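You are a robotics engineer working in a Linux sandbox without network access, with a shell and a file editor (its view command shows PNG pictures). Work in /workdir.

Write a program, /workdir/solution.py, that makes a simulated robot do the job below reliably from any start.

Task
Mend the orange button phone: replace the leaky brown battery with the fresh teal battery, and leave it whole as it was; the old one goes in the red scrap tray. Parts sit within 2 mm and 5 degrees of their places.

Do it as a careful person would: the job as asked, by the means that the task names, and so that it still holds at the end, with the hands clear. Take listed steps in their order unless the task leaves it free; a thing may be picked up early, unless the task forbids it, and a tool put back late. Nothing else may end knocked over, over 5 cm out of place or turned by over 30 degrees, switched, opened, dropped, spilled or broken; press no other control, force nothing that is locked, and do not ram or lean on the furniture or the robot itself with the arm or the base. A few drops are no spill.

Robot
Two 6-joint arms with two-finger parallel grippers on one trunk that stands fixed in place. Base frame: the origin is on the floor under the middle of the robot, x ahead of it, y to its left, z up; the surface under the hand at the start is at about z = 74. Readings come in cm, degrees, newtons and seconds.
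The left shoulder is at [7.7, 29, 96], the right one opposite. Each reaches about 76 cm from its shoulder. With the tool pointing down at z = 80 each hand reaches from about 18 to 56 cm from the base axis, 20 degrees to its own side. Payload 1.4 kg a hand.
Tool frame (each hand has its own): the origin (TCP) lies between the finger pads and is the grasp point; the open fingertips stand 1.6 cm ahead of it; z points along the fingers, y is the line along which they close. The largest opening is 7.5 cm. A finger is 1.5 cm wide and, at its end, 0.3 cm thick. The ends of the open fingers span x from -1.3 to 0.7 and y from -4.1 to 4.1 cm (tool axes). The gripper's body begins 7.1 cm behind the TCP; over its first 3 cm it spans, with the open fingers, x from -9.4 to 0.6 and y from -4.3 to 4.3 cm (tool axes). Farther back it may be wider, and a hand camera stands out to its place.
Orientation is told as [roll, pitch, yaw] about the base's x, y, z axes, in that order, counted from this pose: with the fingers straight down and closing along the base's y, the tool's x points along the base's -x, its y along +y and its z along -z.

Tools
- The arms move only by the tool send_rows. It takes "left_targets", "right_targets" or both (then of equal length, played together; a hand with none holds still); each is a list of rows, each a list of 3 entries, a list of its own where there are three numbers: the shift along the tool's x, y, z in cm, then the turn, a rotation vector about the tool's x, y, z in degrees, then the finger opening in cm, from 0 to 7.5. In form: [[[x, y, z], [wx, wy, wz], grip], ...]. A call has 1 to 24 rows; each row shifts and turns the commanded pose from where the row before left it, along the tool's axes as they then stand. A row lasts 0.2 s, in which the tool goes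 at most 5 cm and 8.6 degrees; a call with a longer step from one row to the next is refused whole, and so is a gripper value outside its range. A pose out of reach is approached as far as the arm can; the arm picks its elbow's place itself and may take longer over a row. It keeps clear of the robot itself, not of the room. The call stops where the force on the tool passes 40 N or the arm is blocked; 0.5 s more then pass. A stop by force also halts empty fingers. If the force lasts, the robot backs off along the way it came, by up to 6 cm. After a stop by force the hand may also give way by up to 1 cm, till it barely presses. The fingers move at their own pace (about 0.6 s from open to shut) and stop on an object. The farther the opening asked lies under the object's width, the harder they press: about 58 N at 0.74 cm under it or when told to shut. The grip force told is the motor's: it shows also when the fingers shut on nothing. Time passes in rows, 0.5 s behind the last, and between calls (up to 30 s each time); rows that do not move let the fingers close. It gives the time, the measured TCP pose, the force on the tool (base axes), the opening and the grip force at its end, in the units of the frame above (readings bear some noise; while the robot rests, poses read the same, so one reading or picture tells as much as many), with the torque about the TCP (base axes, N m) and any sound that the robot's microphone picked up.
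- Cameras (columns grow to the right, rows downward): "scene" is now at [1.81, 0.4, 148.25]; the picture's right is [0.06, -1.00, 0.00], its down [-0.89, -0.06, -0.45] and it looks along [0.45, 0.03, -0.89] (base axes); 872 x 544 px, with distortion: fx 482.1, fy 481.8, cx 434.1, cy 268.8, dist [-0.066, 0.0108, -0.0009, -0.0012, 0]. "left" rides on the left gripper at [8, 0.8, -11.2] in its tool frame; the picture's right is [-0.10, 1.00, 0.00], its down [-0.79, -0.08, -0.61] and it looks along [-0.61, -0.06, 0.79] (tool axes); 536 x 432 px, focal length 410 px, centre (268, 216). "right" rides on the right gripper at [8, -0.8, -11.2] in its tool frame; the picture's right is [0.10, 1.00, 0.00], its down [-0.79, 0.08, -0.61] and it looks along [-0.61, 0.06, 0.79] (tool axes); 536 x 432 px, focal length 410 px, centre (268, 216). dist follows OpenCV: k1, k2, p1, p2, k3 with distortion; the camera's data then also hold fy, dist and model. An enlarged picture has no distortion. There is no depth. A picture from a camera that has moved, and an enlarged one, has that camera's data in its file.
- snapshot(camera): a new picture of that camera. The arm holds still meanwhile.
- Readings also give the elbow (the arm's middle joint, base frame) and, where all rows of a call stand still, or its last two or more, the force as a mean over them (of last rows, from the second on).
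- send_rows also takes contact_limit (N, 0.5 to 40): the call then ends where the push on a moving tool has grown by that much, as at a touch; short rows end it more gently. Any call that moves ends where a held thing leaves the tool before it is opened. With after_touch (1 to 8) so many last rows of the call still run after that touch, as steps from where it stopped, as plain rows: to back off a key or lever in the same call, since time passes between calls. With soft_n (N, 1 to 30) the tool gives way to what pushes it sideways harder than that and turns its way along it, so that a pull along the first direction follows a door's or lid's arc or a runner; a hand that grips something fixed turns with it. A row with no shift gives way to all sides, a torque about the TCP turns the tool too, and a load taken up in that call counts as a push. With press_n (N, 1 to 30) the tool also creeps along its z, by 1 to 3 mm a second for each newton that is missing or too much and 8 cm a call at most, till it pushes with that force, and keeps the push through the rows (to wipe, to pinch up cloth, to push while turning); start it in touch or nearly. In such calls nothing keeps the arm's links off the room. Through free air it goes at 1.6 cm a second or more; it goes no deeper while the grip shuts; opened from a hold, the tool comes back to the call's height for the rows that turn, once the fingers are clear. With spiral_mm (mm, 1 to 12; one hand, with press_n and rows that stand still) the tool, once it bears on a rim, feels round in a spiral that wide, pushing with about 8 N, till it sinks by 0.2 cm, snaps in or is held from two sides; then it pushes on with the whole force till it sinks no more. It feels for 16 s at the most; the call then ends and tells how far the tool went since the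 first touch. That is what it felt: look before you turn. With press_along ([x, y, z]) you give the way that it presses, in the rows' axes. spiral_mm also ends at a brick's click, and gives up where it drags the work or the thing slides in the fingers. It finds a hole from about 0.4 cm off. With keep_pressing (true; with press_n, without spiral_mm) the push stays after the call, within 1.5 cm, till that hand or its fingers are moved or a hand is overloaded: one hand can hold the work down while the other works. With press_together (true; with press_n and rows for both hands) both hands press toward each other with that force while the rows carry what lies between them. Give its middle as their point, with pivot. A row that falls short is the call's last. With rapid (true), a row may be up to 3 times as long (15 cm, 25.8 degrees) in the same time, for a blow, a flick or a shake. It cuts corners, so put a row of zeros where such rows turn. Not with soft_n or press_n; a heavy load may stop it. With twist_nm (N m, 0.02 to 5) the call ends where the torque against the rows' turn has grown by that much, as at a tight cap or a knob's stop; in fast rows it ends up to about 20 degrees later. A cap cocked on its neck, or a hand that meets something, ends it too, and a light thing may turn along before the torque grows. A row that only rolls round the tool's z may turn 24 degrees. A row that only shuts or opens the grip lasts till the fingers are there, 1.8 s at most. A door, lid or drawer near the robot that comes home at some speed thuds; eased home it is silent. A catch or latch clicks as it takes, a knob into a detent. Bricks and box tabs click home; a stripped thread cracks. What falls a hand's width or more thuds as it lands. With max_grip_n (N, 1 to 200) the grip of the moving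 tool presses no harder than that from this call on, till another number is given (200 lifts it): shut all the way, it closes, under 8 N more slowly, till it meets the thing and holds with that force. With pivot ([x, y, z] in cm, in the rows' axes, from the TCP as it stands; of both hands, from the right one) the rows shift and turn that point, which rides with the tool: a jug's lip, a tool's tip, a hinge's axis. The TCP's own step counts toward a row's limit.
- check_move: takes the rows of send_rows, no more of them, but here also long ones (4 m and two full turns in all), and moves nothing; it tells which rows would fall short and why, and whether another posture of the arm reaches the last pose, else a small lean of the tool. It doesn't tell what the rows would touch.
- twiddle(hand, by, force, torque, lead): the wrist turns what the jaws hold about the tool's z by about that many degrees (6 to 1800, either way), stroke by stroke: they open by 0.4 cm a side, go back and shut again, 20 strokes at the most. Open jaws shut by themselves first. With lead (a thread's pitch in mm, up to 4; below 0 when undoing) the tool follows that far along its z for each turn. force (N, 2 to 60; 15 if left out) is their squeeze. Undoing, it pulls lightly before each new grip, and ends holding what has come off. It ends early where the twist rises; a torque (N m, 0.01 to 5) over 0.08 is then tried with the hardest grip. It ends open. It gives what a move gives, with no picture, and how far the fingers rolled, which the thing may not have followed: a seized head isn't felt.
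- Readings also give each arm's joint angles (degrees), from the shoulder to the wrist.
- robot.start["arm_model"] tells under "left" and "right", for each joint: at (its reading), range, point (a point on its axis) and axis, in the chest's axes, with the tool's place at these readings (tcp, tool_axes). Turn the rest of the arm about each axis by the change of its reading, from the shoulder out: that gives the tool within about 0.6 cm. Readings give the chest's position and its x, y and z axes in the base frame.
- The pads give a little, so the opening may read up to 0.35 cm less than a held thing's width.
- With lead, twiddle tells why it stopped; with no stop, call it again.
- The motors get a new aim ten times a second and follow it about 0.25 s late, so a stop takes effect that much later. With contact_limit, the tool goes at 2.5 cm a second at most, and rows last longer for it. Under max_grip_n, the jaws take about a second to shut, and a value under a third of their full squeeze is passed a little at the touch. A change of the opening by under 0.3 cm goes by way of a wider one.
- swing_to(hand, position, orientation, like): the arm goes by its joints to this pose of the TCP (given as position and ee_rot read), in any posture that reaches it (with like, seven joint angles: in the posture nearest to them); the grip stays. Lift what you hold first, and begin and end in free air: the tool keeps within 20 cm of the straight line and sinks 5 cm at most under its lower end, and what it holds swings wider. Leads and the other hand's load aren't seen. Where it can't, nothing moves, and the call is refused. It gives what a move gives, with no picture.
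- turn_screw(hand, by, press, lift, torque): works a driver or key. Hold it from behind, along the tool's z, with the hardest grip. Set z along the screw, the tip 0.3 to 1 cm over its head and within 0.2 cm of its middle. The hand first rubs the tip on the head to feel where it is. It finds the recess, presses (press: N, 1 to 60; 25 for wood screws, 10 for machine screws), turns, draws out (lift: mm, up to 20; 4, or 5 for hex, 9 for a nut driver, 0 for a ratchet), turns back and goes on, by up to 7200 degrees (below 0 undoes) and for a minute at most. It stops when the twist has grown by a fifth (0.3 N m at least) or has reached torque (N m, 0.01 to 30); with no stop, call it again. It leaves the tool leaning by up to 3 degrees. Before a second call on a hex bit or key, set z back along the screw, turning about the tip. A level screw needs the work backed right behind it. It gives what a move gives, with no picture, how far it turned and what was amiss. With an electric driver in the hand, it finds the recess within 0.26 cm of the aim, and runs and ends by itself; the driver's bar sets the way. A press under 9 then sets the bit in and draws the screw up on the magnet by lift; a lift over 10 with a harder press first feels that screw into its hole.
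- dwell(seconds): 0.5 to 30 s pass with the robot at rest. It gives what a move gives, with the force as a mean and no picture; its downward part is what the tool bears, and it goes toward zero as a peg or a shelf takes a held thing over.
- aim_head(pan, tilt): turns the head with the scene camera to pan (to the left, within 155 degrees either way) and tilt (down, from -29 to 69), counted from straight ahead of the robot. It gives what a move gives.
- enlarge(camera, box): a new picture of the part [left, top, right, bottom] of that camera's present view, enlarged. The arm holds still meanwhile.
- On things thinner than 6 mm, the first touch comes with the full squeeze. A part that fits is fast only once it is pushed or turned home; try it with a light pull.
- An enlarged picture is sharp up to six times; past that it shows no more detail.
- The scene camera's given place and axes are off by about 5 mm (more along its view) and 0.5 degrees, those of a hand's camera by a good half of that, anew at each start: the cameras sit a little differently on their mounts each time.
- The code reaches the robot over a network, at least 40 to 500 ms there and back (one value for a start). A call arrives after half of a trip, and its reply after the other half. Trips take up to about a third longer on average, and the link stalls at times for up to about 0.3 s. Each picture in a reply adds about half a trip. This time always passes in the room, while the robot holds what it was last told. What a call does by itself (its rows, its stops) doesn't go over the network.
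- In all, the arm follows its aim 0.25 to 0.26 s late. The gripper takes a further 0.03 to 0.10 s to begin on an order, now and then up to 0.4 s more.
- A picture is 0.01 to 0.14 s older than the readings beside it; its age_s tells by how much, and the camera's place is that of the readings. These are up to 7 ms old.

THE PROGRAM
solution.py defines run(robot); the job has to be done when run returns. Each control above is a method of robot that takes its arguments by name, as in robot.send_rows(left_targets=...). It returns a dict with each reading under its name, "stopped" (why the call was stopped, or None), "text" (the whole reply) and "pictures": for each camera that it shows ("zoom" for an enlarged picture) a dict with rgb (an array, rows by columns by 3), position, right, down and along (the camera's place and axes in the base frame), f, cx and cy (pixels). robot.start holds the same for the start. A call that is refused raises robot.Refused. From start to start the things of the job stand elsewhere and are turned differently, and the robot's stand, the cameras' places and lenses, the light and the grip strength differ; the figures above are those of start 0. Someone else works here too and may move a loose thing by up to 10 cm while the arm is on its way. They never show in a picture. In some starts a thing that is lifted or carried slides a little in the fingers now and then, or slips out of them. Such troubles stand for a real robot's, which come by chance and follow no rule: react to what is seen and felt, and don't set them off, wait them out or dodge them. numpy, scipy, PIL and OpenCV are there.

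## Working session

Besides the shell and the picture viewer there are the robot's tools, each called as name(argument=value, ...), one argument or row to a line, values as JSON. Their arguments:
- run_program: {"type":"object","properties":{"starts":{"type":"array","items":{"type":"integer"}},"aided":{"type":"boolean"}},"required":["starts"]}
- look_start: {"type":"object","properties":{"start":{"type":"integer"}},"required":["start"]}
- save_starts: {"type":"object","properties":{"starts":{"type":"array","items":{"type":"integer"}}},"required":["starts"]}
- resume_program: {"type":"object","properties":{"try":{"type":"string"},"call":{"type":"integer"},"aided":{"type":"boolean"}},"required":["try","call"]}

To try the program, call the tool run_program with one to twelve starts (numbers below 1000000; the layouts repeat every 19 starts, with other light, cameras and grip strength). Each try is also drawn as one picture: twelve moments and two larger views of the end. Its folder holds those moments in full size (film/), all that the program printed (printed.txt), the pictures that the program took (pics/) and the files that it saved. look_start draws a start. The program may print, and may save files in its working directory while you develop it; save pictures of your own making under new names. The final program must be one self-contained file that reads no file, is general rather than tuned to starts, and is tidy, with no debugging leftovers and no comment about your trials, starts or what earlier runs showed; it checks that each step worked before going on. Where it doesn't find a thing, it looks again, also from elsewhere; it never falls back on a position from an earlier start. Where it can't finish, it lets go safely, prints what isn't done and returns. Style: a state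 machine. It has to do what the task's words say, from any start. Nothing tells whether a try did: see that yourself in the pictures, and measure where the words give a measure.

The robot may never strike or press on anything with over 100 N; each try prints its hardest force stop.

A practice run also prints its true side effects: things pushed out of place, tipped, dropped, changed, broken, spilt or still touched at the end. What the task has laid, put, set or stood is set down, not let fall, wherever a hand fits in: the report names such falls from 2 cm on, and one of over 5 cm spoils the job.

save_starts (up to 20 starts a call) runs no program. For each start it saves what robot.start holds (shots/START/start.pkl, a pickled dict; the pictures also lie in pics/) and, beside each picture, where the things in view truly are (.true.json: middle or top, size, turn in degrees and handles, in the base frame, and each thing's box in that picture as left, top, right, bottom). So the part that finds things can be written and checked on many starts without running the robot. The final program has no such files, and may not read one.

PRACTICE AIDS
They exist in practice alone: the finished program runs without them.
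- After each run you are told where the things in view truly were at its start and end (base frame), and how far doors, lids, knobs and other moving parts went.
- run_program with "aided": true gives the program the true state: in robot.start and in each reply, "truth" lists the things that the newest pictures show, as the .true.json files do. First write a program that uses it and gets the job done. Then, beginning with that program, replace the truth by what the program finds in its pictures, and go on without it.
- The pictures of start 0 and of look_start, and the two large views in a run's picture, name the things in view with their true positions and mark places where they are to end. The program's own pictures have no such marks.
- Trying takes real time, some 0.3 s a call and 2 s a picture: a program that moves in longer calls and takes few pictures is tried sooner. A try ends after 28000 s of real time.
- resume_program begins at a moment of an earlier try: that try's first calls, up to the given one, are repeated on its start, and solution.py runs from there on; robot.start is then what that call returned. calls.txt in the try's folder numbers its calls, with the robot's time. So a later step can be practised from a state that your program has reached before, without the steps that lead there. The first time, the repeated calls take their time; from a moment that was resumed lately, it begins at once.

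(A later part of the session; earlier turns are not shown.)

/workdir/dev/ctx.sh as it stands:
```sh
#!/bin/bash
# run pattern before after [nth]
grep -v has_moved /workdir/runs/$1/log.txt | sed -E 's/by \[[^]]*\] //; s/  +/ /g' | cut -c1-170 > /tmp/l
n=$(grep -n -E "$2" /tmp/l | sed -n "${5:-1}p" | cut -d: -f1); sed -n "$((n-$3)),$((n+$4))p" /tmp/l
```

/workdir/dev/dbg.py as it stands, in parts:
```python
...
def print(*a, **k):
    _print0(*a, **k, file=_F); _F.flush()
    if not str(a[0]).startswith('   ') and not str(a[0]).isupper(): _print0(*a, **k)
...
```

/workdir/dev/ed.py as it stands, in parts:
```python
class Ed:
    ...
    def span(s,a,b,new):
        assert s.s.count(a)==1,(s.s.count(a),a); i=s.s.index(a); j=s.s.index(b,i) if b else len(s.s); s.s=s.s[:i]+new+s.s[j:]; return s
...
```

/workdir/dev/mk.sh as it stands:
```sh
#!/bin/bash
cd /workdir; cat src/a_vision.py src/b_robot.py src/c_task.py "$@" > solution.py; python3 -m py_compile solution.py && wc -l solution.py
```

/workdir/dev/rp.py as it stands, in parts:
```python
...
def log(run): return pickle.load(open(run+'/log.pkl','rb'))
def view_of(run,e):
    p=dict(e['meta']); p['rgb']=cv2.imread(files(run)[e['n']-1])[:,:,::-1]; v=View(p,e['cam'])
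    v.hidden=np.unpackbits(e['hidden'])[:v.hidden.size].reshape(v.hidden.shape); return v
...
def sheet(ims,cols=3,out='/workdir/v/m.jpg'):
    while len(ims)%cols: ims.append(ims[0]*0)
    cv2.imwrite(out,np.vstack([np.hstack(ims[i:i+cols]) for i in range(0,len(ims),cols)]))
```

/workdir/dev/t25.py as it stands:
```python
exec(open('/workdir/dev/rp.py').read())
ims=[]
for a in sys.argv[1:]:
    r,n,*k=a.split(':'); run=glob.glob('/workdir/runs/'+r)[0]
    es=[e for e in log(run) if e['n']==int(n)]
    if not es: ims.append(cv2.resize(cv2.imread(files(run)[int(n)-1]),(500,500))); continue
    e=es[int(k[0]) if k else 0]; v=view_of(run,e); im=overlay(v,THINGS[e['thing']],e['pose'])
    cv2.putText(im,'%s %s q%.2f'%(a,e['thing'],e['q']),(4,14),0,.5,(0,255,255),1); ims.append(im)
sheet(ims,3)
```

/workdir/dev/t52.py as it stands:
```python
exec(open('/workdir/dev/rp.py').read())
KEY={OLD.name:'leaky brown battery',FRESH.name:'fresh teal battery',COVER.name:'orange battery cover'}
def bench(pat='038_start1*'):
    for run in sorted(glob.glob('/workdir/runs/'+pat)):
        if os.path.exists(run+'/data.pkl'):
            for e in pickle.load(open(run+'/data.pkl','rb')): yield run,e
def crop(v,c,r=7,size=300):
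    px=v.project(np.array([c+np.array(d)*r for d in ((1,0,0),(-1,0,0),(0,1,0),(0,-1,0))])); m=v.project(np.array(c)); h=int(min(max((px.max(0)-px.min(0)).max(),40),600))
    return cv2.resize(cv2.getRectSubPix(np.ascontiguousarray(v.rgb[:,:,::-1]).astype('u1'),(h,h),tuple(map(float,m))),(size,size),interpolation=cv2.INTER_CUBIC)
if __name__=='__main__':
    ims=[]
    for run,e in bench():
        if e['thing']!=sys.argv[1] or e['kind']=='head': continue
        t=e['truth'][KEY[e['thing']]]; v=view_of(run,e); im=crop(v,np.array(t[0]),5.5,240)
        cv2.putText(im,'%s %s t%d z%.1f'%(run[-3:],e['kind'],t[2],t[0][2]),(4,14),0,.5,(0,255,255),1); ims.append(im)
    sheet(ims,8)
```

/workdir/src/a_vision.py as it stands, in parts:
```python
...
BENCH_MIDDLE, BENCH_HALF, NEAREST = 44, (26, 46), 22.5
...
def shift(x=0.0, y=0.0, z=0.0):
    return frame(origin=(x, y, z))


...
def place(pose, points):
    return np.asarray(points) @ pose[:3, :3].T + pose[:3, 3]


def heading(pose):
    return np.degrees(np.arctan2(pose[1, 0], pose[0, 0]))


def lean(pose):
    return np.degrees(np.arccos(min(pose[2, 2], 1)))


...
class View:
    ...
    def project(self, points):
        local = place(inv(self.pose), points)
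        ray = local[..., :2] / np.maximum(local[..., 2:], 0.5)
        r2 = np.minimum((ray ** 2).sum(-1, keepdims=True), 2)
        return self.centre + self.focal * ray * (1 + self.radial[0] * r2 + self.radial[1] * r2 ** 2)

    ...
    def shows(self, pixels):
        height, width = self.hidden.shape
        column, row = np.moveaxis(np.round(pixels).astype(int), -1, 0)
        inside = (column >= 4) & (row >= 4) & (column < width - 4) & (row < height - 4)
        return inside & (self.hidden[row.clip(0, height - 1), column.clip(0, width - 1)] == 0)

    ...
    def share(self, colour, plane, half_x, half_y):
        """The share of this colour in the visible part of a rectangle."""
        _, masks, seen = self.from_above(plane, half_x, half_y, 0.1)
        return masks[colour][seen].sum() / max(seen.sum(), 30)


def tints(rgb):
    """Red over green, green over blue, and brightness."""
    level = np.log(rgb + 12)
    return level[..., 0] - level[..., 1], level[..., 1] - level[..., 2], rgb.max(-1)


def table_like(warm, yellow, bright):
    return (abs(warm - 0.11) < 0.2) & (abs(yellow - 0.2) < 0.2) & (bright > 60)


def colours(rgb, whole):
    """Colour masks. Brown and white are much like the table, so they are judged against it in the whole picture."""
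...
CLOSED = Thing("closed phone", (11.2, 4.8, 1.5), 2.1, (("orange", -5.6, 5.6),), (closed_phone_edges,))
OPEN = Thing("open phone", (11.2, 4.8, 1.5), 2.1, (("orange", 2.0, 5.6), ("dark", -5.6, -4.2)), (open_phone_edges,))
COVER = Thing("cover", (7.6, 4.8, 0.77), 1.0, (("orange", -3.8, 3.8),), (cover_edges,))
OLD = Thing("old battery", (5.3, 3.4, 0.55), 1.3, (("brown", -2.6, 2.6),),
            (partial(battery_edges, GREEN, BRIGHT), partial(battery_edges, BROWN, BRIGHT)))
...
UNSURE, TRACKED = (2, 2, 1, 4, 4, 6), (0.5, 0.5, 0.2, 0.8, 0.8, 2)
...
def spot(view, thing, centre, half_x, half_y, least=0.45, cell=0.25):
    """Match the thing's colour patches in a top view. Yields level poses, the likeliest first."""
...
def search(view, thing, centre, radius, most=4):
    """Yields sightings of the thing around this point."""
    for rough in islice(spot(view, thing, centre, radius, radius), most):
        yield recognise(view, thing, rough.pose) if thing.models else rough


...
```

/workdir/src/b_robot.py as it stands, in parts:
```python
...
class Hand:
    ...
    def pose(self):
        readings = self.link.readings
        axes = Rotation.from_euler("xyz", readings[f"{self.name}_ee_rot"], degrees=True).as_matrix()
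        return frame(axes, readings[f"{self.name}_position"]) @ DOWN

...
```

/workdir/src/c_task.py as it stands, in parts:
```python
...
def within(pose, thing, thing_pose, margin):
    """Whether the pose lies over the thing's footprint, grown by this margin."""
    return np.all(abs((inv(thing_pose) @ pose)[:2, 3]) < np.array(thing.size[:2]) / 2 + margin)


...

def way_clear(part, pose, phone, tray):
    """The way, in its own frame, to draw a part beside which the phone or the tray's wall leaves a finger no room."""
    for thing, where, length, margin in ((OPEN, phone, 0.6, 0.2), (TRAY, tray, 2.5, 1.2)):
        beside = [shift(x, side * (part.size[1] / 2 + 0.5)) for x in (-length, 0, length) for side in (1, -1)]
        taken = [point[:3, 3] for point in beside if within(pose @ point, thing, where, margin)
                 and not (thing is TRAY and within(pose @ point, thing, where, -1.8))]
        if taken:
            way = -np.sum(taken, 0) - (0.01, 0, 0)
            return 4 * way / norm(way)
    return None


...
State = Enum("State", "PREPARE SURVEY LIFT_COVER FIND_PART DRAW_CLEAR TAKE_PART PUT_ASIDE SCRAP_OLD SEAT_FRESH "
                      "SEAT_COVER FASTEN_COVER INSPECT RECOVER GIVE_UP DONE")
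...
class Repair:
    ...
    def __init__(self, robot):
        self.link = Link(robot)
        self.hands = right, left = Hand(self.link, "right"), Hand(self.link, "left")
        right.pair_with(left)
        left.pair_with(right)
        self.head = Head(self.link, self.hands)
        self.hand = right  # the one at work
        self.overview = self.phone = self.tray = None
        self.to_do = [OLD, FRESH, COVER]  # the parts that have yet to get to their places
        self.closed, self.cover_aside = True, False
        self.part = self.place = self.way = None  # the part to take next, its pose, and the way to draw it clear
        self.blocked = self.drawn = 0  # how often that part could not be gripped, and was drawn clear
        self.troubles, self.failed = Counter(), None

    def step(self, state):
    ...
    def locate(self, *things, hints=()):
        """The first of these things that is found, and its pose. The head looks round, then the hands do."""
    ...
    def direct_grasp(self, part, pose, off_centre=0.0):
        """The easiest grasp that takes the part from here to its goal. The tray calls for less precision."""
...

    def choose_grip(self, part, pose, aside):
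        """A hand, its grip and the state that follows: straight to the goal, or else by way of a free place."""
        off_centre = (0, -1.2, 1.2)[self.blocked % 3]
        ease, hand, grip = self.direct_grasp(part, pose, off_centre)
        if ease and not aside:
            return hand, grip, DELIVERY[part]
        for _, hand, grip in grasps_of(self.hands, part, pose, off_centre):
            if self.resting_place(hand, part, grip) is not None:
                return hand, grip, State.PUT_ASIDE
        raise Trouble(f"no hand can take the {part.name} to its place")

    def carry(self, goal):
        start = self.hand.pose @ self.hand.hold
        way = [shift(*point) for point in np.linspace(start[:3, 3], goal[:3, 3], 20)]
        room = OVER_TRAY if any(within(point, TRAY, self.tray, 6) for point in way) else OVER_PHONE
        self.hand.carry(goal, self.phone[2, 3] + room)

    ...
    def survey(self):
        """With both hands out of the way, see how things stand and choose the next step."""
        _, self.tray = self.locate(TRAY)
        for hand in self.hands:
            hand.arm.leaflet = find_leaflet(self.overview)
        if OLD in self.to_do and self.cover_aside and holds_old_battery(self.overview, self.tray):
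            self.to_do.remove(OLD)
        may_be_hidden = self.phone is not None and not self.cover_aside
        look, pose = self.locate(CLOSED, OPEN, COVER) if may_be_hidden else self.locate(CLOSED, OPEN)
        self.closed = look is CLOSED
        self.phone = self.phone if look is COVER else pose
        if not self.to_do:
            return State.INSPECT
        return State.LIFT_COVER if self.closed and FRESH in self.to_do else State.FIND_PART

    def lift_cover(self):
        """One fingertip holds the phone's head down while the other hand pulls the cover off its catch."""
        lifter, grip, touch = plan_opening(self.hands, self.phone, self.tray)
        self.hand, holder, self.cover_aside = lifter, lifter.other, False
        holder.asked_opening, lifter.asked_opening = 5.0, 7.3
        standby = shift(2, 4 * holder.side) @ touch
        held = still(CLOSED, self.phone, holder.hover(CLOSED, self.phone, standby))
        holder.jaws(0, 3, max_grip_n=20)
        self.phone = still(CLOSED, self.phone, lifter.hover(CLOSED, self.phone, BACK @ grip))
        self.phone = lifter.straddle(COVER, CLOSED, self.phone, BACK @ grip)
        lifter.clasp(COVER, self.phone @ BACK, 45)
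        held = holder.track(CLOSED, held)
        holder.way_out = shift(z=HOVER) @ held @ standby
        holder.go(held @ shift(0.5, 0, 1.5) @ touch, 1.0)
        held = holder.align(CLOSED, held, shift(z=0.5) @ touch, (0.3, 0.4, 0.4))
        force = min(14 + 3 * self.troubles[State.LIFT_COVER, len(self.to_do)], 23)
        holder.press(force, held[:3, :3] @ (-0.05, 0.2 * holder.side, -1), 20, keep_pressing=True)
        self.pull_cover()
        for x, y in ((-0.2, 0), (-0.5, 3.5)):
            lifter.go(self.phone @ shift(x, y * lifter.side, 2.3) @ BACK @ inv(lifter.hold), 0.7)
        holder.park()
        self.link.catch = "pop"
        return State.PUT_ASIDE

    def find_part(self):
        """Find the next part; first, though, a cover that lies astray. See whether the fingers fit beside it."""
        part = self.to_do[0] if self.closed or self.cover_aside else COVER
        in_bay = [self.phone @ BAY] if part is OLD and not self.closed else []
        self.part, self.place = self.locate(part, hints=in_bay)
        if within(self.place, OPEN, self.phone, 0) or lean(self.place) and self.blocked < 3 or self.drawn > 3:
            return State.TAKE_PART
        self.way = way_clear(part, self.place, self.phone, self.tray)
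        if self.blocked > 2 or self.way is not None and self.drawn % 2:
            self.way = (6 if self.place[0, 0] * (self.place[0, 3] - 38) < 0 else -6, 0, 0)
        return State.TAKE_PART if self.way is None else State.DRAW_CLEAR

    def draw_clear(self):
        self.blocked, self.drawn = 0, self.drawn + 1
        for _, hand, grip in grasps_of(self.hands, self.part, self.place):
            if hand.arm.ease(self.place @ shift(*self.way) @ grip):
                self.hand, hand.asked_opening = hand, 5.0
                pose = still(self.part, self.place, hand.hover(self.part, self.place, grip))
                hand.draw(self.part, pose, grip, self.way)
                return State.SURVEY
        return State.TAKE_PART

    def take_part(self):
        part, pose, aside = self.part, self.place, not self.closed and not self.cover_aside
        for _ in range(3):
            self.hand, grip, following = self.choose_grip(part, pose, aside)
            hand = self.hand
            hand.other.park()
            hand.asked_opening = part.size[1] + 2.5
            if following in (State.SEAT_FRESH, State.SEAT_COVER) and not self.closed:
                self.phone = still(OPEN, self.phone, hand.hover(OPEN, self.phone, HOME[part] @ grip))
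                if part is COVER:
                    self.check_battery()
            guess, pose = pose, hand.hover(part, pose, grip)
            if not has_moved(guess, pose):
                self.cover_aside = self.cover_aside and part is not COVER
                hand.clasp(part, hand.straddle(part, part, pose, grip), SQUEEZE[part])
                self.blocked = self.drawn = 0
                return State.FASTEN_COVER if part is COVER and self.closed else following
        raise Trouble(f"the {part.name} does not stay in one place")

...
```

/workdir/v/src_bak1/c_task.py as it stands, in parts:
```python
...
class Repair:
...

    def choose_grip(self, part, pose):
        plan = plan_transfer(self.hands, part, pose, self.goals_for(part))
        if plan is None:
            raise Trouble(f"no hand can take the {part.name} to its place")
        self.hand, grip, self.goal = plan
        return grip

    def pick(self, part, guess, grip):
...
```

```bash
cd /workdir; cat > dev/t58.py <<'E'
exec(open('/workdir/dev/rp.py').read())
ims=[]
for a in sys.argv[1:]:
    r,n=a.split(':'); run='/workdir/runs/'+r
    e=[e for e in log(run) if e['n']==int(n)][0]; v=view_of(run,e)
    m=colours(v.rgb,v.rgb[::8,::8]); im=v.rgb[:,:,::-1].astype('u1')
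    around=np.stack(tints(v.rgb[::8,::8]),-1).reshape(-1,3); t=around[table_like(*around.T) & (around[:, 1] > 0.09) & (around[:, 2] > 90)]; print(len(t),np.median(t,0))
    ims+= [cv2.resize(im,(640,400)),cv2.resize(im*m['brown'][...,None]+60*(~m['brown'][...,None]).astype('u1')*np.uint8([3,0,0]),(640,400))]
sheet(ims,2)
E
python3 dev/t58.py 039_start126:70 039_start126:61;  grep -n "^FIND_PART" runs/039_start126/log.txt; dev/ctx.sh 039_start126 "trouble: the old battery is nowhere" 30 0 | cut -c1-150
```

```text
2303 [  0.11   0.2  165.  ]
2675 [  0.1    0.19 197.  ]
107:FIND_PART
180:FIND_PART
238:FIND_PART
279:FIND_PART
311:FIND_PART
391:FIND_PART
472:FIND_PART
553:FIND_PART
630:FIND_PART
712:FIND_PART
827:FIND_PART
887:FIND_PART
948:FIND_PART
984:FIND_PART
1025:FIND_PART
1066:FIND_PART
1155:FIND_PART
 #87 recognise old battery q0.01 [ 31.69 26.05 75.28 0.02 -0.01 134.94] find<locate<find_part
 #87 spot old battery []
 #88 spot old battery [(0.74, array([ 28.25, -1. , -30. ])), (0.58, array([27.5 , 4.75, 0. ])), (0.58, array([ 32. , 43.25, -90. ])), (0.56, array([ 2
 #89 recognise old battery q0.61 [31.58 -9.55 76.33 -4.59 8.64 23.29] find<locate<find_part
 #89 spot old battery []
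 #90 recognise old battery q0.23 [ 27.52 0.27 75.49 -0.48 -0.49 -33.8 ] find<locate<find_part
 #90 spot old battery []
 #91 recognise old battery q0.26 [28.3 4.66 75.44 0.37 0.36 -4.23] find<locate<find_part
 #91 spot old battery []
 #92 recognise old battery q0.03 [ 32.63 44.05 75.37 0.06 0.05 -90.39] find<locate<find_part
 #92 spot old battery []
 #93 recognise old battery q0.31 [25.23 17.47 75.24 11.09 27.45 73.26] find<locate<find_part
 #93 spot old battery []
 #94 recognise old battery q0.02 [ 24.04 40.89 75.33 -0. 0.02 109.92] find<locate<find_part
 #94 spot old battery []
 #95 recognise old battery q0.01 [52. 43.29 75.38 0.01 0.05 89.86] find<locate<find_part
 #95 spot old battery []
 #96 recognise old battery q0.00 None find<locate<find_part
 #96 spot old battery []
 R t392 move<go<locate n8 -> [38.07, -28.25, 87.97] [0.0, 0.4, -0.2] F [-4.3, 0.3, 0.0] w 0.0 
 #97 spot old battery []
 R t395 move<go<locate n9 -> [37.75, -7.69, 88.0] [0.4, 0.3, 0.5] F [-3.0, -2.1, -0.1] w 0.0 
 #98 spot old battery [(0.47, array([34., 4., 0.]))]
 #98 recognise old battery q0.37 [33.99 4.02 75.31 0. 1.57 -5.84] search<best_of<locate
 R t403 move<go<park n9 -> [24.29, -34.06, 97.35] [-0.2, -1.0, -19.6] F [0.5, -0.2, 0.1] w 0.0 
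 L t406 move<go<locate n8 -> [37.77, 27.86, 87.95] [-0.2, 0.9, 0.2] F [-2.4, 0.8, -0.3] w 4.62 
 #99 spot old battery [(0.49, array([36. , 18.75, 0. ]))]
 #99 recognise old battery q0.40 [34.6 18.39 75.25 0.28 -1.3 -6.28] search<best_of<locate
 L t414 move<go<locate n8 -> [38.04, 7.87, 88.06] [-0.7, -0.2, -0.5] F [-1.7, 1.2, -1.1] w 4.62 
 #100 spot old battery []
 trouble: the old battery is nowhere to be seen
```

View /workdir/v/m.jpg

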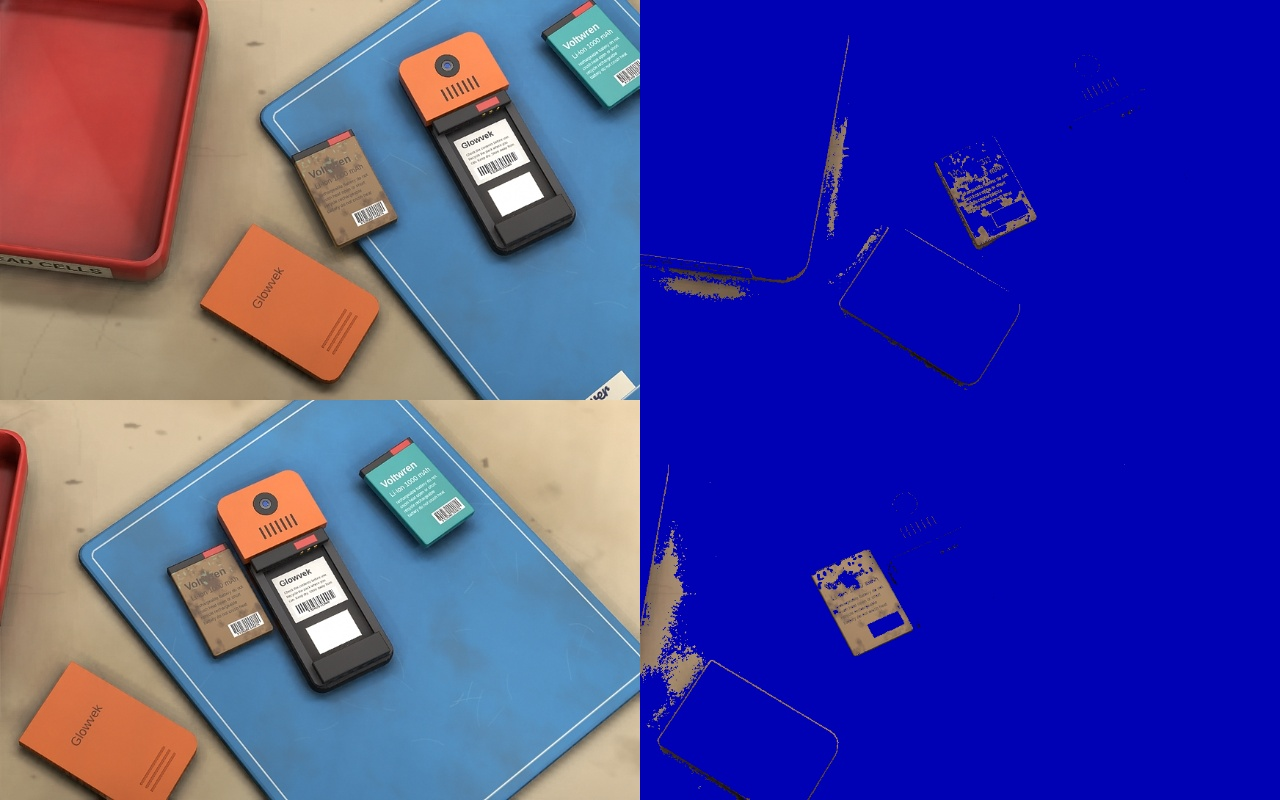

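```bash
cd /workdir; cat > dev/t59.py <<'E'
__name__='x'; exec(open('/workdir/dev/t52.py').read())
items=[]; seen=set()
def add(run,e,kind):
    t=e['truth'].get(KEY[OLD.name]); 
    if t is None or t[0][2]>75.4: return
    v=view_of(run,e); c=np.array(t[0])+[0,0,.3]
    if not v.shows(v.project(c[None]+[[2,0,0],[-2,0,0],[0,2,0],[0,-2,0]])).all(): return
    key=(run,kind,tuple(t[0]),tuple(np.round(v.project(c)/60)))
    if key in seen: return
    seen.add(key); items.append((run[-12:],e['n'],kind,v,c,t[1]))
for run,e in bench():
    if e['thing']==OLD.name: add(run,e,{'after':'hand'}.get(e['kind'],e['kind']))
for run in sorted(glob.glob('/workdir/runs/03[69]*')+glob.glob('/workdir/runs/04*')):
    if not os.path.exists(run+'/log.pkl'): continue
    L=log(run); done=set()
    for e in L:
        if e['thing']==OLD.name and (e['kind']=='recognise' or e['doubt']==UNSURE) and e['n'] not in done:
            done.add(e['n']); add(run,e,'close' if e['meta']['f']>1000 else 'hand')
print(Counter(i[2] for i in items))
c0=colours
def variant(k):
    def colours(rgb,whole):
        m=c0(rgb,whole); warm,yellow,bright=tints(rgb)
        around = np.stack(tints(whole), -1).reshape(-1, 3)
        table = np.vstack([around[table_like(*around.T) & (around[:, 1] > 0.09) & (around[:, 2] > 90)], [[0.1, 0.2, 170]] * 20])
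        warmer, yellower, brighter = np.moveaxis(np.stack([warm, yellow, bright], -1) - np.median(table, 0), -1, 0)
        base=(abs(warmer - 0.17) < 0.13) & (abs(yellower - 0.17) < 0.22)
        if k==1: m['brown']=base
        if k==2: m['brown']=base&(brighter<150*warmer-15)
        if k==3: m['brown']=base&(brighter<300*warmer-25)
        if k==4: m['brown']=(abs(warmer - 0.1) < 0.2) & (abs(yellower - 0.14) < 0.25)&(warmer>0.02) & (warmer+.4*yellower-brighter/800>.11)
        if k==5: m['brown']=((warmer <.3) & (abs(yellower - 0.14) < 0.25)&(warmer>-0.02)) * np.clip((warmer+.4*yellower-brighter/800)/.22,0,1)
        return m
    return colours
for k in range(6):
    colours=variant(k); bad=[];rank=[]
    for run,n,kind,v,c,h in items:
        args=((BENCH_MIDDLE,0,75.3),*BENCH_HALF) if kind=='head' else (np.r_[c[:2],75.3],*(2*[8 if kind=='close' else 14]))
        s=[x for x in islice(spot(v,OLD,*args,least=.2),30) if x.pose[0,3]>NEAREST]
        r=[i for i,x in enumerate(s) if norm(x.pose[:2,3]-c[:2])<3.2 and (kind=='head' or abs((heading(x.pose)-h+90)%180-90)<13)]
        if not r or r[0]>0: bad.append((run[-3:],n,kind,r[:1]))
        else: rank.append(s[0].quality)
    print(k,len(bad),np.percentile(rank,[0,10,50]),bad)
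E
time python3 dev/t59.py
```

```text
Counter({'close': 46, 'hand': 27, 'head': 9})
0 4 [0.29 0.52 0.78] [('118', 31, 'head', [2]), ('120', 40, 'hand', []), ('120', 41, 'head', [1]), ('123', 33, 'head', [2])]
1 6 [0.56 0.67 0.8 ] [('118', 31, 'head', [1]), ('120', 40, 'hand', []), ('120', 41, 'head', []), ('121', 35, 'hand', []), ('123', 33, 'head', [22]), ('124', 31, 'head', [1])]
2 4 [0.44 0.62 0.8 ] [('118', 31, 'head', [3]), ('120', 40, 'hand', []), ('120', 41, 'head', [1]), ('123', 33, 'head', [7])]
3 5 [0.47 0.63 0.8 ] [('118', 31, 'head', [4]), ('120', 40, 'hand', []), ('120', 41, 'head', [1]), ('121', 35, 'hand', []), ('123', 33, 'head', [5])]
4 3 [0.2  0.64 0.81] [('120', 40, 'hand', []), ('126', 91, 'close', []), ('126', 113, 'close', [])]
5 3 [0.33 0.48 0.61] [('120', 40, 'hand', []), ('121', 35, 'hand', []), ('126', 113, 'close', [])]
real	2m20.751s
user	1m48.390s
sys	0m26.443s
```

```bash
cd /workdir; python3 - <<'E'
import sys; sys.path.insert(0,'dev'); from ed import Ed
with Ed('src/a_vision.py') as e:
    e.rep("islice(spot(view, thing, centre, radius, radius), most)","islice(spot(view, thing, centre, radius, radius, least=0.25), most)")
with Ed('src/c_task.py') as e:
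    e.rep("def way_clear(part, pose, phone, tray):","def way_off_walls(part, pose, phone, tray):")
    e.span("        if within(self.place, OPEN, self.phone, 0) or lean(","    def draw_clear(self):","""        self.way = self.way_clear(self.part, self.place)
        return State.TAKE_PART if self.way is None else State.DRAW_CLEAR

""")
    e.rep("""    def carry(self, goal):
""",'''    def way_clear(self, part, pose):
        """The way, in its own frame, to draw a part so that the fingers fit beside it, or None.

        A part on the phone or one that leans is better gripped as it is, since drawing could flip it.
        """
        if within(pose, OPEN, self.phone, 0) or lean(pose) > 5 and self.blocked < 3 or self.drawn > 3:
            return None
        strips = (pose @ shift(y=side * (part.size[1] / 2 + 1)) for side in (1, -1))
        bare_left, bare_right = (self.overview.share("table", strip, 2, 0.5) for strip in strips)
        if self.blocked and abs(bare_left - bare_right) > 0.4:
            return 0, 4 if bare_left > bare_right else -4, 0
        way = way_off_walls(part, pose, self.phone, self.tray)
        if self.blocked > 2 or way is not None and self.drawn % 2:
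            return 6 if pose[0, 0] * (pose[0, 3] - 38) < 0 else -6, 0, 0
        return way

    def carry(self, goal):
''')
E
dev/mk.sh dev/dbg.py dev/sab.py
```

```text
1430 solution.py
```

run_program(
  starts=[116,126,113,127,128,129,130,131],
  aided=true,
)

```text
start 116: the program ran to its end; ended at 838 s after 493 calls; force stops 0; side effects: none; picture: runs/040_start116/film.png
truly, at the start (base frame, cm): orange button phone middle [42.8, -2.8, 75.3], turned -113.0 degrees; fresh teal battery middle [46.6, -13.8, 75.6], turned -98.0 degrees; orange battery cover middle [41.2, -2.1, 75.7], turned -113.0 degrees; scrap top [56.4, 14.7, 74.4], turned -77.0 degrees; blue repair pad middle [44.5, -7.2, 74.6], turned -98.0 degrees; red scrap tray middle [56.4, 14.7, 75.5], turned -77.0 degrees
truly, at the end (base frame, cm): orange button phone middle [42.7, -2.5, 75.3], turned -113.0 degrees; orange battery cover middle [41.1, -1.8, 75.7], turned -114.0 degrees; leaky brown battery middle [58.0, 14.4, 74.7], turned -92.0 degrees; scrap top [56.7, 14.5, 74.4], turned -76.0 degrees; blue repair pad middle [44.5, -7.2, 74.6], turned -98.0 degrees; red scrap tray middle [56.7, 14.5, 75.5], turned -76.0 degrees
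  trouble: the cover left the fingers
  trouble: the old battery left the fingers
  trouble: something is in the fingers' way at the old battery
  trouble: the fresh battery left the fingers
  trouble: the cover has moved
  trouble: the cover left the fingers
The phone has its fresh battery and is closed; the old battery is in the scrap tray.
pictures 203

start 126: the program ran to its end; ended at 497 s after 345 calls; force stops 0; side effects: none; picture: runs/040_start126/film.png
truly, at the start (base frame, cm): orange button phone middle [32.2, -8.9, 75.3], turned -65.0 degrees; fresh teal battery middle [36.8, -15.3, 75.6], turned -53.0 degrees; orange battery cover middle [30.5, -9.6, 75.7], turned -65.0 degrees; scrap top [32.8, 11.9, 74.4], turned -97.0 degrees; blue repair pad middle [30.6, -12.2, 74.6], turned -53.0 degrees; red scrap tray middle [32.8, 11.9, 75.5], turned -97.0 degrees; battery leaflet middle [58.5, -16.9, 87.3], turned -93.0 degrees
truly, at the end (base frame, cm): orange button phone middle [32.4, -10.2, 75.3], turned -61.0 degrees; orange battery cover middle [30.8, -11.0, 75.7], turned -61.0 degrees; leaky brown battery middle [33.2, 11.2, 74.7], turned -89.0 degrees; scrap top [32.9, 12.2, 74.4], turned -97.0 degrees; blue repair pad middle [31.0, -12.9, 74.6], turned -53.0 degrees; red scrap tray middle [32.9, 12.2, 75.5], turned -97.0 degrees; battery leaflet middle [58.5, -16.9, 87.3], turned -93.0 degrees
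  trouble: the cover left the fingers
  trouble: the old battery left the fingers
  trouble: the fresh battery left the fingers
The phone has its fresh battery and is closed; the old battery is in the scrap tray.
pictures 144

start 113: the program ran to its end; ended at 445 s after 324 calls; force stops 0; side effects: none; picture: runs/040_start113/film.png
truly, at the start (base frame, cm): orange button phone middle [41.6, -17.7, 75.3], turned -97.0 degrees; fresh teal battery middle [41.4, -25.3, 75.6], turned -107.0 degrees; orange battery cover middle [39.8, -17.5, 75.7], turned -97.0 degrees; scrap top [35.8, 15.9, 74.4], turned -72.0 degrees; red scrap tray middle [35.8, 15.9, 75.5], turned -72.0 degrees; blue repair pad middle [40.4, -18.5, 74.6], turned -107.0 degrees; battery leaflet middle [68.1, -9.5, 87.3], turned -94.0 degrees
truly, at the end (base frame, cm): orange button phone middle [41.8, -18.0, 75.3], turned -89.0 degrees; orange battery cover middle [40.0, -18.0, 75.7], turned -89.0 degrees; leaky brown battery middle [37.1, 17.0, 74.7], turned -42.0 degrees; scrap top [35.8, 15.9, 74.4], turned -72.0 degrees; red scrap tray middle [35.8, 15.9, 75.5], turned -72.0 degrees; blue repair pad middle [40.4, -18.5, 74.6], turned -107.0 degrees
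  trouble: the cover left the fingers
  trouble: the cover left the fingers
  trouble: something is in the fingers' way at the cover
The phone has its fresh battery and is closed; the old battery is in the scrap tray.
pictures 131

start 127: the program ran to its end; ended at 411 s after 326 calls; force stops 0; side effects: none; picture: runs/040_start127/film.png
truly, at the start (base frame, cm): orange button phone middle [43.5, 9.7, 75.3], turned -76.0 degrees; fresh teal battery middle [45.6, -1.4, 75.6], turned -87.0 degrees; orange battery cover middle [41.7, 9.2, 75.7], turned -76.0 degrees; scrap top [23.7, 26.4, 74.4], turned -87.0 degrees; red scrap tray middle [23.7, 26.4, 75.5], turned -87.0 degrees; blue repair pad middle [42.3, 4.6, 74.6], turned -87.0 degrees; battery leaflet middle [67.4, -11.3, 87.3], turned -90.0 degrees
truly, at the end (base frame, cm): orange button phone middle [43.8, 8.6, 75.3], turned -75.0 degrees; orange battery cover middle [42.1, 8.1, 75.7], turned -76.0 degrees; leaky brown battery middle [25.0, 26.6, 74.7], turned -88.0 degrees; scrap top [23.7, 26.4, 74.4], turned -87.0 degrees; red scrap tray middle [23.7, 26.4, 75.5], turned -87.0 degrees; blue repair pad middle [42.3, 4.6, 74.6], turned -87.0 degrees
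  trouble: the old battery left the fingers
  trouble: the cover left the fingers
The phone has its fresh battery and is closed; the old battery is in the scrap tray.
pictures 129

start 128: the program ran to its end; ended at 469 s after 347 calls; force stops 0; side effects: none; picture: runs/040_start128/film.png
truly, at the start (base frame, cm): orange button phone middle [34.5, -15.7, 75.3], turned -84.0 degrees; fresh teal battery middle [39.6, -26.2, 75.6], turned -98.0 degrees; orange battery cover middle [32.8, -15.9, 75.7], turned -84.0 degrees; scrap top [35.6, 10.1, 74.4], turned -84.0 degrees; blue repair pad middle [37.5, -19.6, 74.6], turned -98.0 degrees; red scrap tray middle [35.6, 10.1, 75.5], turned -84.0 degrees; battery leaflet middle [62.9, -25.4, 87.3], turned -88.0 degrees
truly, at the end (base frame, cm): orange button phone middle [34.0, -14.9, 75.3], turned -86.0 degrees; fresh teal battery middle [32.5, -15.0, 75.6], turned -86.0 degrees; orange battery cover middle [32.2, -15.0, 75.7], turned -86.0 degrees; leaky brown battery middle [36.2, 9.7, 74.7], turned -86.0 degrees; scrap top [35.6, 10.1, 74.4], turned -84.0 degrees; blue repair pad middle [37.5, -19.7, 74.6], turned -98.0 degrees; red scrap tray middle [35.6, 10.1, 75.5], turned -84.0 degrees; battery leaflet middle [62.9, -25.4, 87.3], turned -88.0 degrees
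  trouble: the cover left the fingers
  trouble: the fresh battery left the fingers
  trouble: the cover left the fingers
The phone has its fresh battery and is closed; the old battery is in the scrap tray.
pictures 144

start 129: the program ran to its end; ended at 459 s after 354 calls; force stops 0; side effects: none; picture: runs/040_start129/film.png
truly, at the start (base frame, cm): orange button phone middle [40.7, -4.9, 75.3], turned -104.0 degrees; fresh teal battery middle [39.6, -15.9, 75.6], turned -103.0 degrees; orange battery cover middle [39.0, -4.5, 75.7], turned -104.0 degrees; scrap top [28.8, 18.3, 74.4], turned -67.0 degrees; red scrap tray middle [28.8, 18.3, 75.5], turned -67.0 degrees; blue repair pad middle [38.1, -9.1, 74.6], turned -103.0 degrees; battery leaflet middle [65.6, -21.7, 87.3], turned -88.0 degrees
truly, at the end (base frame, cm): orange button phone middle [40.3, -4.8, 75.3], turned -106.0 degrees; fresh teal battery middle [38.9, -4.3, 75.6], turned -106.0 degrees; orange battery cover middle [38.6, -4.3, 75.7], turned -106.0 degrees; leaky brown battery middle [29.2, 18.1, 74.7], turned -116.0 degrees; scrap top [28.8, 18.3, 74.4], turned -67.0 degrees; red scrap tray middle [28.8, 18.3, 75.5], turned -67.0 degrees; blue repair pad middle [38.2, -9.1, 74.6], turned -103.0 degrees; battery leaflet middle [65.6, -21.7, 87.3], turned -88.0 degrees
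  trouble: the cover left the fingers
  trouble: the fresh battery left the fingers
  trouble: the cover left the fingers
The phone has its fresh battery and is closed; the old battery is in the scrap tray.
pictures 142

start 130: the program ran to its end; ended at 1620 s after 596 calls; force stops 0; side effects: none; picture: runs/040_start130/film.png
truly, at the start (base frame, cm): orange button phone middle [38.1, -6.4, 75.3], turned -121.0 degrees; fresh teal battery middle [42.1, -16.7, 75.6], turned -107.0 degrees; orange battery cover middle [36.6, -5.5, 75.7], turned -121.0 degrees; scrap top [45.4, 14.2, 74.4], turned -58.0 degrees; blue repair pad middle [41.0, -9.9, 74.6], turned -107.0 degrees; red scrap tray middle [45.4, 14.2, 75.5], turned -58.0 degrees; battery leaflet middle [73.2, -12.9, 87.3], turned -97.0 degrees
truly, at the end (base frame, cm): orange button phone middle [37.7, -6.7, 75.3], turned -125.0 degrees; fresh teal battery middle [38.4, -9.3, 76.3], turned -118.0 degrees; orange battery cover middle [25.7, 1.0, 74.4], turned -156.0 degrees; leaky brown battery middle [46.7, 14.1, 74.7], turned -91.0 degrees; scrap top [45.4, 14.2, 74.4], turned -58.0 degrees; blue repair pad middle [41.0, -9.9, 74.6], turned -107.0 degrees; red scrap tray middle [45.4, 14.2, 75.5], turned -58.0 degrees
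  trouble: the cover left the fingers
  trouble: the old battery left the fingers
  trouble: the fresh battery left the fingers
  trouble: the closed phone is nowhere to be seen
  trouble: the right hand does not see the open phone
  trouble: the right hand does not see the open phone
  trouble: the right hand does not see the open phone
  trouble: the closed phone is nowhere to be seen
  trouble: the closed phone is nowhere to be seen
  trouble: the closed phone is nowhere to be seen
  trouble: the right hand does not see the open phone
  trouble: the right hand does not see the open phone
  trouble: the closed phone is nowhere to be seen
  trouble: the closed phone is nowhere to be seen
  trouble: the right hand does not see the open phone
  trouble: the right hand does not see the open phone
  trouble: the closed phone is nowhere to be seen
  trouble: the right hand does not see the open phone
Not done: the fresh battery is not in its place, the cover is not in its place
pictures 344

start 131: the program ran to its end; ended at 697 s after 364 calls; force stops 0; side effects: none; picture: runs/040_start131/film.png
truly, at the start (base frame, cm): orange button phone middle [37.3, -4.2, 75.3], turned -113.0 degrees; fresh teal battery middle [39.4, -13.2, 75.6], turned -122.0 degrees; orange battery cover middle [35.6, -3.5, 75.7], turned -113.0 degrees; scrap top [35.1, 17.3, 74.4], turned -87.0 degrees; red scrap tray middle [35.1, 17.3, 75.5], turned -87.0 degrees; blue repair pad middle [40.2, -6.3, 74.6], turned -122.0 degrees; battery leaflet middle [68.5, -5.6, 87.3], turned -85.0 degrees
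truly, at the end (base frame, cm): orange button phone middle [37.4, -3.0, 75.3], turned -112.0 degrees; orange battery cover middle [35.7, -2.3, 75.7], turned -112.0 degrees; leaky brown battery middle [35.4, 17.9, 74.7], turned -90.0 degrees; scrap top [35.1, 17.3, 74.4], turned -87.0 degrees; red scrap tray middle [35.1, 17.3, 75.5], turned -87.0 degrees; blue repair pad middle [40.2, -6.3, 74.6], turned -122.0 degrees
  trouble: the cover left the fingers
  trouble: the old battery left the fingers
  trouble: the fresh battery left the fingers
  trouble: the right hand does not see the open phone
  trouble: the right hand does not see the open phone
  trouble: the right hand does not see the open phone
  trouble: the right hand does not see the open phone
  trouble: the right hand does not see the open phone
The phone has its fresh battery and is closed; the old battery is in the scrap tray.
pictures 163
```

```bash
cd /workdir; python3 dev/sum.py 040 | cut -c1-600; for r in 130 131; do dev/ctx.sh 040_start$r "does not see the open" 14 0 | cut -c1-150; echo; done
```

```text
040_start113 L18: LIFT5(pop) aside[!the cover left the fingers] REC take2 aside take4 SCRAP take3 FRESH4 take3 COVER[!the cover left the fingers] REC take3[!something is in the fingers' way at the cover] REC take3 aside take2 COVER4 FAST2(snap) I | F11 ph0.4
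040_start116 L2: LIFT5(pop) aside[!the cover left the fingers] REC take3 aside take2 SCRAP[!the old battery left the fingers] REC DRAW2 take6[!something is in the fingers' way at the old batte] REC DRAW2 take3 SCRAP take4 FRESH[!the fresh battery left the fingers] REC take2 FRESH4 take1[!the cover has moved] REC take2 aside take2 COVER[!the cover left the fingers] REC take4 aside take3 COVER5 FAST3(snap) I | F13 ph0.3
040_start126 L12: LIFT4(pop) aside[!the cover left the fingers] REC take4 aside take4 SCRAP[!the old battery left the fingers] REC DRAW2 take3 SCRAP take4 FRESH[!the fresh battery left the fingers] REC DRAW2 take3 FRESH4 take6 COVER6 FAST2(snap) I | F13 ph1.3
040_start127 L13: LIFT4(pop) aside take3 SCRAP[!the old battery left the fingers] REC take2 SCRAP take4 FRESH7 take4 COVER[!the cover left the fingers] REC take2 aside take5 COVER6 FAST4(snap) I | F13 ph1.1
040_start128 L14: LIFT5(pop) aside[!the cover left the fingers] REC take4 aside take5 SCRAP take3 FRESH[!the fresh battery left the fingers] REC take2 FRESH5 take7 COVER[!the cover left the fingers] REC take4 aside take5 COVER4 FAST1(snap) I | F11 ph0.9
040_start129 L15: LIFT5(pop) aside[!the cover left the fingers] REC take3 aside take2 SCRAP take2 FRESH[!the fresh battery left the fingers] REC take4 FRESH5 take6 COVER[!the cover left the fingers] REC take2 aside take4 COVER5 FAST4(snap) I | F14 ph0.4
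040_start130 L16: LIFT7(pop) aside[!the cover left the fingers] REC take4 aside take4 SCRAP[!the old battery left the fingers] REC take2 SCRAP take3 FRESH[!the fresh battery left the fingers] REC s[!the closed phone is nowhere to be seen] REC take[!the right hand does not see the open phone] REC take[!the right hand does not see the open phone] REC take[!the right hand does not see the open phone] REC s[!the closed phone is nowhere to be seen] REC s[!the closed phone is nowhere to be seen] REC s[!the closed phone is nowhere to be seen] REC take[!the right hand does not see the open phone] REC 
040_start131 L17: LIFT9(pop) aside[!the cover left the fingers] REC take2 aside take3 SCRAP[!the old battery left the fingers] REC DRAW1 take3 SCRAP take4 FRESH[!the fresh battery left the fingers] REC take[!the right hand does not see the open phone] REC take[!the right hand does not see the open phone] REC take[!the right hand does not see the open phone] REC take[!the right hand does not see the open phone] REC take[!the right hand does not see the open phone] REC take2 FRESH4 take2 COVER4 FAST1(snap) I | F12 ph1.2
FIND_PART
 #109 spot fresh battery [(0.89, array([ 39.25, -9.25, -30. ]))]
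 #110 recognise fresh battery q0.93 [ 39.23 -9.23 75.92 0.44 -0.82 -28.25] find<locate<find_part
 #110 spot fresh battery [(0.87, array([ 39.25, -9.25, -30. ]))]
 #110 recognise fresh battery q0.93 [ 39.23 -9.23 75.92 0.44 -0.82 -28.25] search<best_of<find
 #110 share teal 0.87
TAKE_PART
 R t490 move<go<hover n14 -> [37.16, -5.98, 82.39] [0.1, 0.4, -35.0] F [1.8, 0.4, 0.5] w 5.9 
 #111 follow open phone q0.56 [ 37.88 -5.04 76.4 4.14 -1.71 -34.8 ] seek<hover<take_part
 #111 spot open phone [(0.44, array([ 38.04, -5.19, -35. ])), (0.32, array([44.29, -4.69, 5. ])), (0.31, array([41.04, -8.94, 70. ])), (0.27, array([3
 #111 recognise open phone q0.76 [ 37.8 -5.01 76.45 4.56 -2.63 -34.91] search<best_of<seek
 #111 recognise open phone q0.22 [44.78 -4.87 76.41 -0.35 0.08 3.96] search<best_of<seek
 #111 recognise open phone q0.29 [ 39.2 -10.8 75.88 -0.77 8.21 -113. ] search<best_of<seek
 #111 recognise open phone q0.22 [36.97 1.88 75.96 -0.54 -0.49 73.1 ] search<best_of<seek
 trouble: the right hand does not see the open phone

FIND_PART
 #89 spot fresh battery [(0.88, array([ 36. , -4.5, -20. ]))]
 #90 recognise fresh battery q0.92 [ 35.99 -4.66 76.09 -0.69 -6.15 -24.28] find<locate<find_part
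 #90 spot fresh battery [(0.85, array([ 36.25, -4.5 , -25. ]))]
 #90 recognise fresh battery q0.92 [ 35.99 -4.66 76.09 -0.82 -6.16 -24.32] search<best_of<find
 #90 share teal 0.86
TAKE_PART
 R t400 move<go<hover n15 -> [35.71, -3.35, 82.38] [0.5, 0.3, -23.8] F [-2.4, -2.0, 0.4] w 5.88 
 #91 follow open phone q0.79 [ 36.81 -3.79 76.29 0.66 0.92 -23.01] seek<hover<take_part
 #91 spot open phone [(0.68, array([ 36.82, -3.8 , -25. ])), (0.38, array([ 43.82, -6.8 , 155. ])), (0.31, array([ 27.82, -0.3 , 160. ])), (0.3, array
 #91 recognise open phone q0.80 [ 36.81 -3.79 76.29 0.69 0.93 -23.02] search<best_of<seek
 #91 recognise open phone q0.40 [ 43.04 -6.49 76.67 -10.56 -6.76 156.61] search<best_of<seek
 #91 recognise open phone q0.60 [ 26.82 0.43 76.51 -0.89 -0.44 156.99] search<best_of<seek
 #91 recognise open phone q0.20 [43.37 -0.92 76.43 -0.84 -0.1 45.42] search<best_of<seek
 trouble: the right hand does not see the open phone
```

```bash
cd /workdir; grep -E "recognise open phone" runs/040_start130/log.txt | grep "find<" | sed -n 5,12p | cut -c1-120; python3 dev/t25.py 040_start130:111:1 040_start131:91:1 040_start130:108
```

```text
    #79 recognise open phone q0.17 [ 29.06  -1.01  75.87  -1.09  -3.72 147.3 ] find<locate<survey
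    #80 recognise open phone q0.69 [ 37.93  -6.45  76.32  -0.91  -1.55 -35.5 ] find<locate<survey
    #81 recognise open phone q0.12 [ 24.69  -0.83  76.2    0.14  -0.56 179.65] find<locate<survey
    #84 recognise open phone q0.14 [ 28.89  -0.77  75.84  -0.97  -4.06 147.49] find<locate<survey
    #85 recognise open phone q0.68 [ 37.77  -6.28  76.13  -0.48  -1.45 -35.38] find<locate<survey
    #88 recognise open phone q0.14 [ 29.93  -1.9   76.56  -1.58  -2.17 150.15] find<locate<survey
    #89 recognise open phone q0.69 [ 38.09  -6.63  76.36  -1.4   -1.92 -35.65] find<locate<survey
    #90 recognise open phone q0.12 [22.79 -0.55 76.03  0.39 -0.08  3.99] find<locate<survey
```

View /workdir/v/m.jpg

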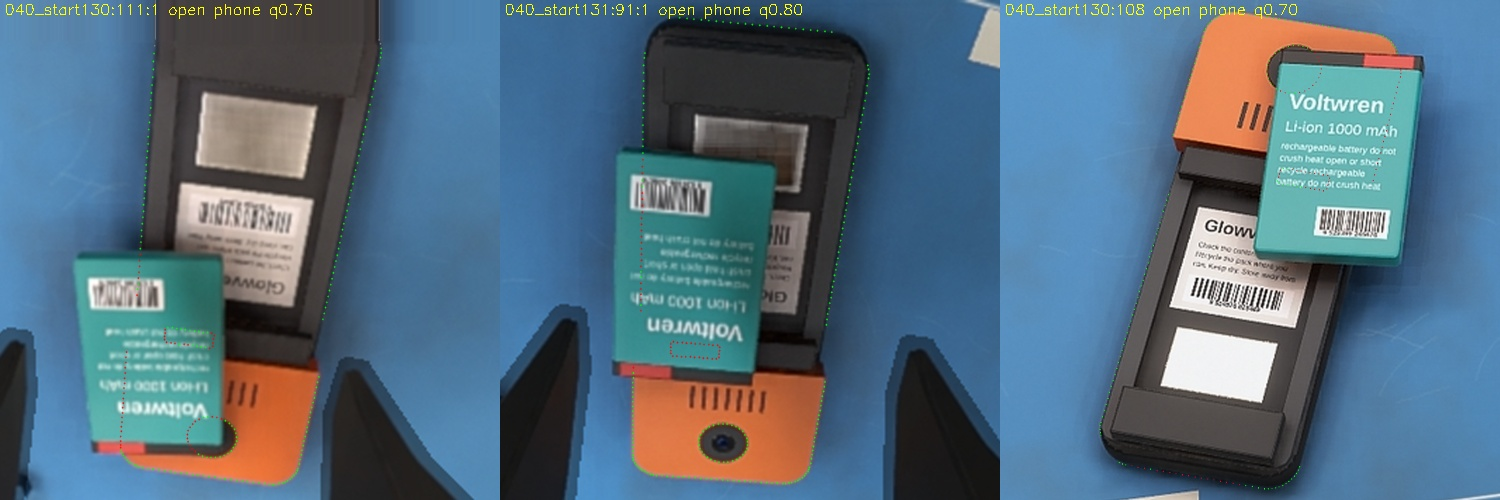

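```bash
cd /workdir; python3 - <<'E'
import sys; sys.path.insert(0,'dev'); from ed import Ed
with Ed('src/c_task.py') as e:
    e.rep("""        self.part = self.place = self.way = None  # the part to take next, its pose, and the way to draw it clear
""","""        self.part, self.place, self.way = COVER, None, None  # the part in work, its pose, and the way to draw it clear
""")
    e.rep("""        may_be_hidden = self.phone is not None and not self.cover_aside
        look, pose = self.locate(CLOSED, OPEN, COVER) if may_be_hidden else self.locate(CLOSED, OPEN)
        self.closed = look is CLOSED
        self.phone = self.phone if look is COVER else pose
""","""        look, pose = self.locate(CLOSED, OPEN) if self.phone is None else self.locate(CLOSED, OPEN, self.part)
        if look is self.part and not within(pose, OPEN, self.phone, 3):
            look, pose = self.locate(CLOSED, OPEN)
        self.closed = look is CLOSED
        self.phone = self.phone if look is self.part else pose
""")
    e.rep('''        """With both hands out of the way, see how things stand and choose the next step."""''',
          '''        """With both hands out of the way, see how things stand. A part that has fallen on the phone may hide it."""''')
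    e.rep('''    def choose_grip(self, part, pose, aside):
        """A hand, its grip and the state that follows: straight to the goal, or else by way of a free place."""
        off_centre = (0, -1.2, 1.2)[self.blocked % 3]
        ease, hand, grip = self.direct_grasp(part, pose, off_centre)
        if ease and not aside:
''','''    def choose_grip(self, part, pose):
        """A hand, its grip and the state that follows: straight to the goal, or else by way of a free place."""
        off_centre = (0, -1.2, 1.2)[self.blocked % 3]
        ease, hand, grip = self.direct_grasp(part, pose, off_centre)
        hides_phone = part is not OLD and not self.closed and within(pose, OPEN, self.phone, 2)
        if ease and part is self.to_do[0] and not hides_phone:
''')
    e.rep("""        part, pose, aside = self.part, self.place, not self.closed and not self.cover_aside
""","""        part, pose = self.part, self.place
""")
    e.rep("self.choose_grip(part, pose, aside)","self.choose_grip(part, pose)")
    e.rep("""        self.hand, holder, self.cover_aside = lifter, lifter.other, False
""","""        self.hand, holder, self.part, self.cover_aside = lifter, lifter.other, COVER, False
""")
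E
dev/mk.sh dev/dbg.py dev/sab.py
```

```text
1432 solution.py
```

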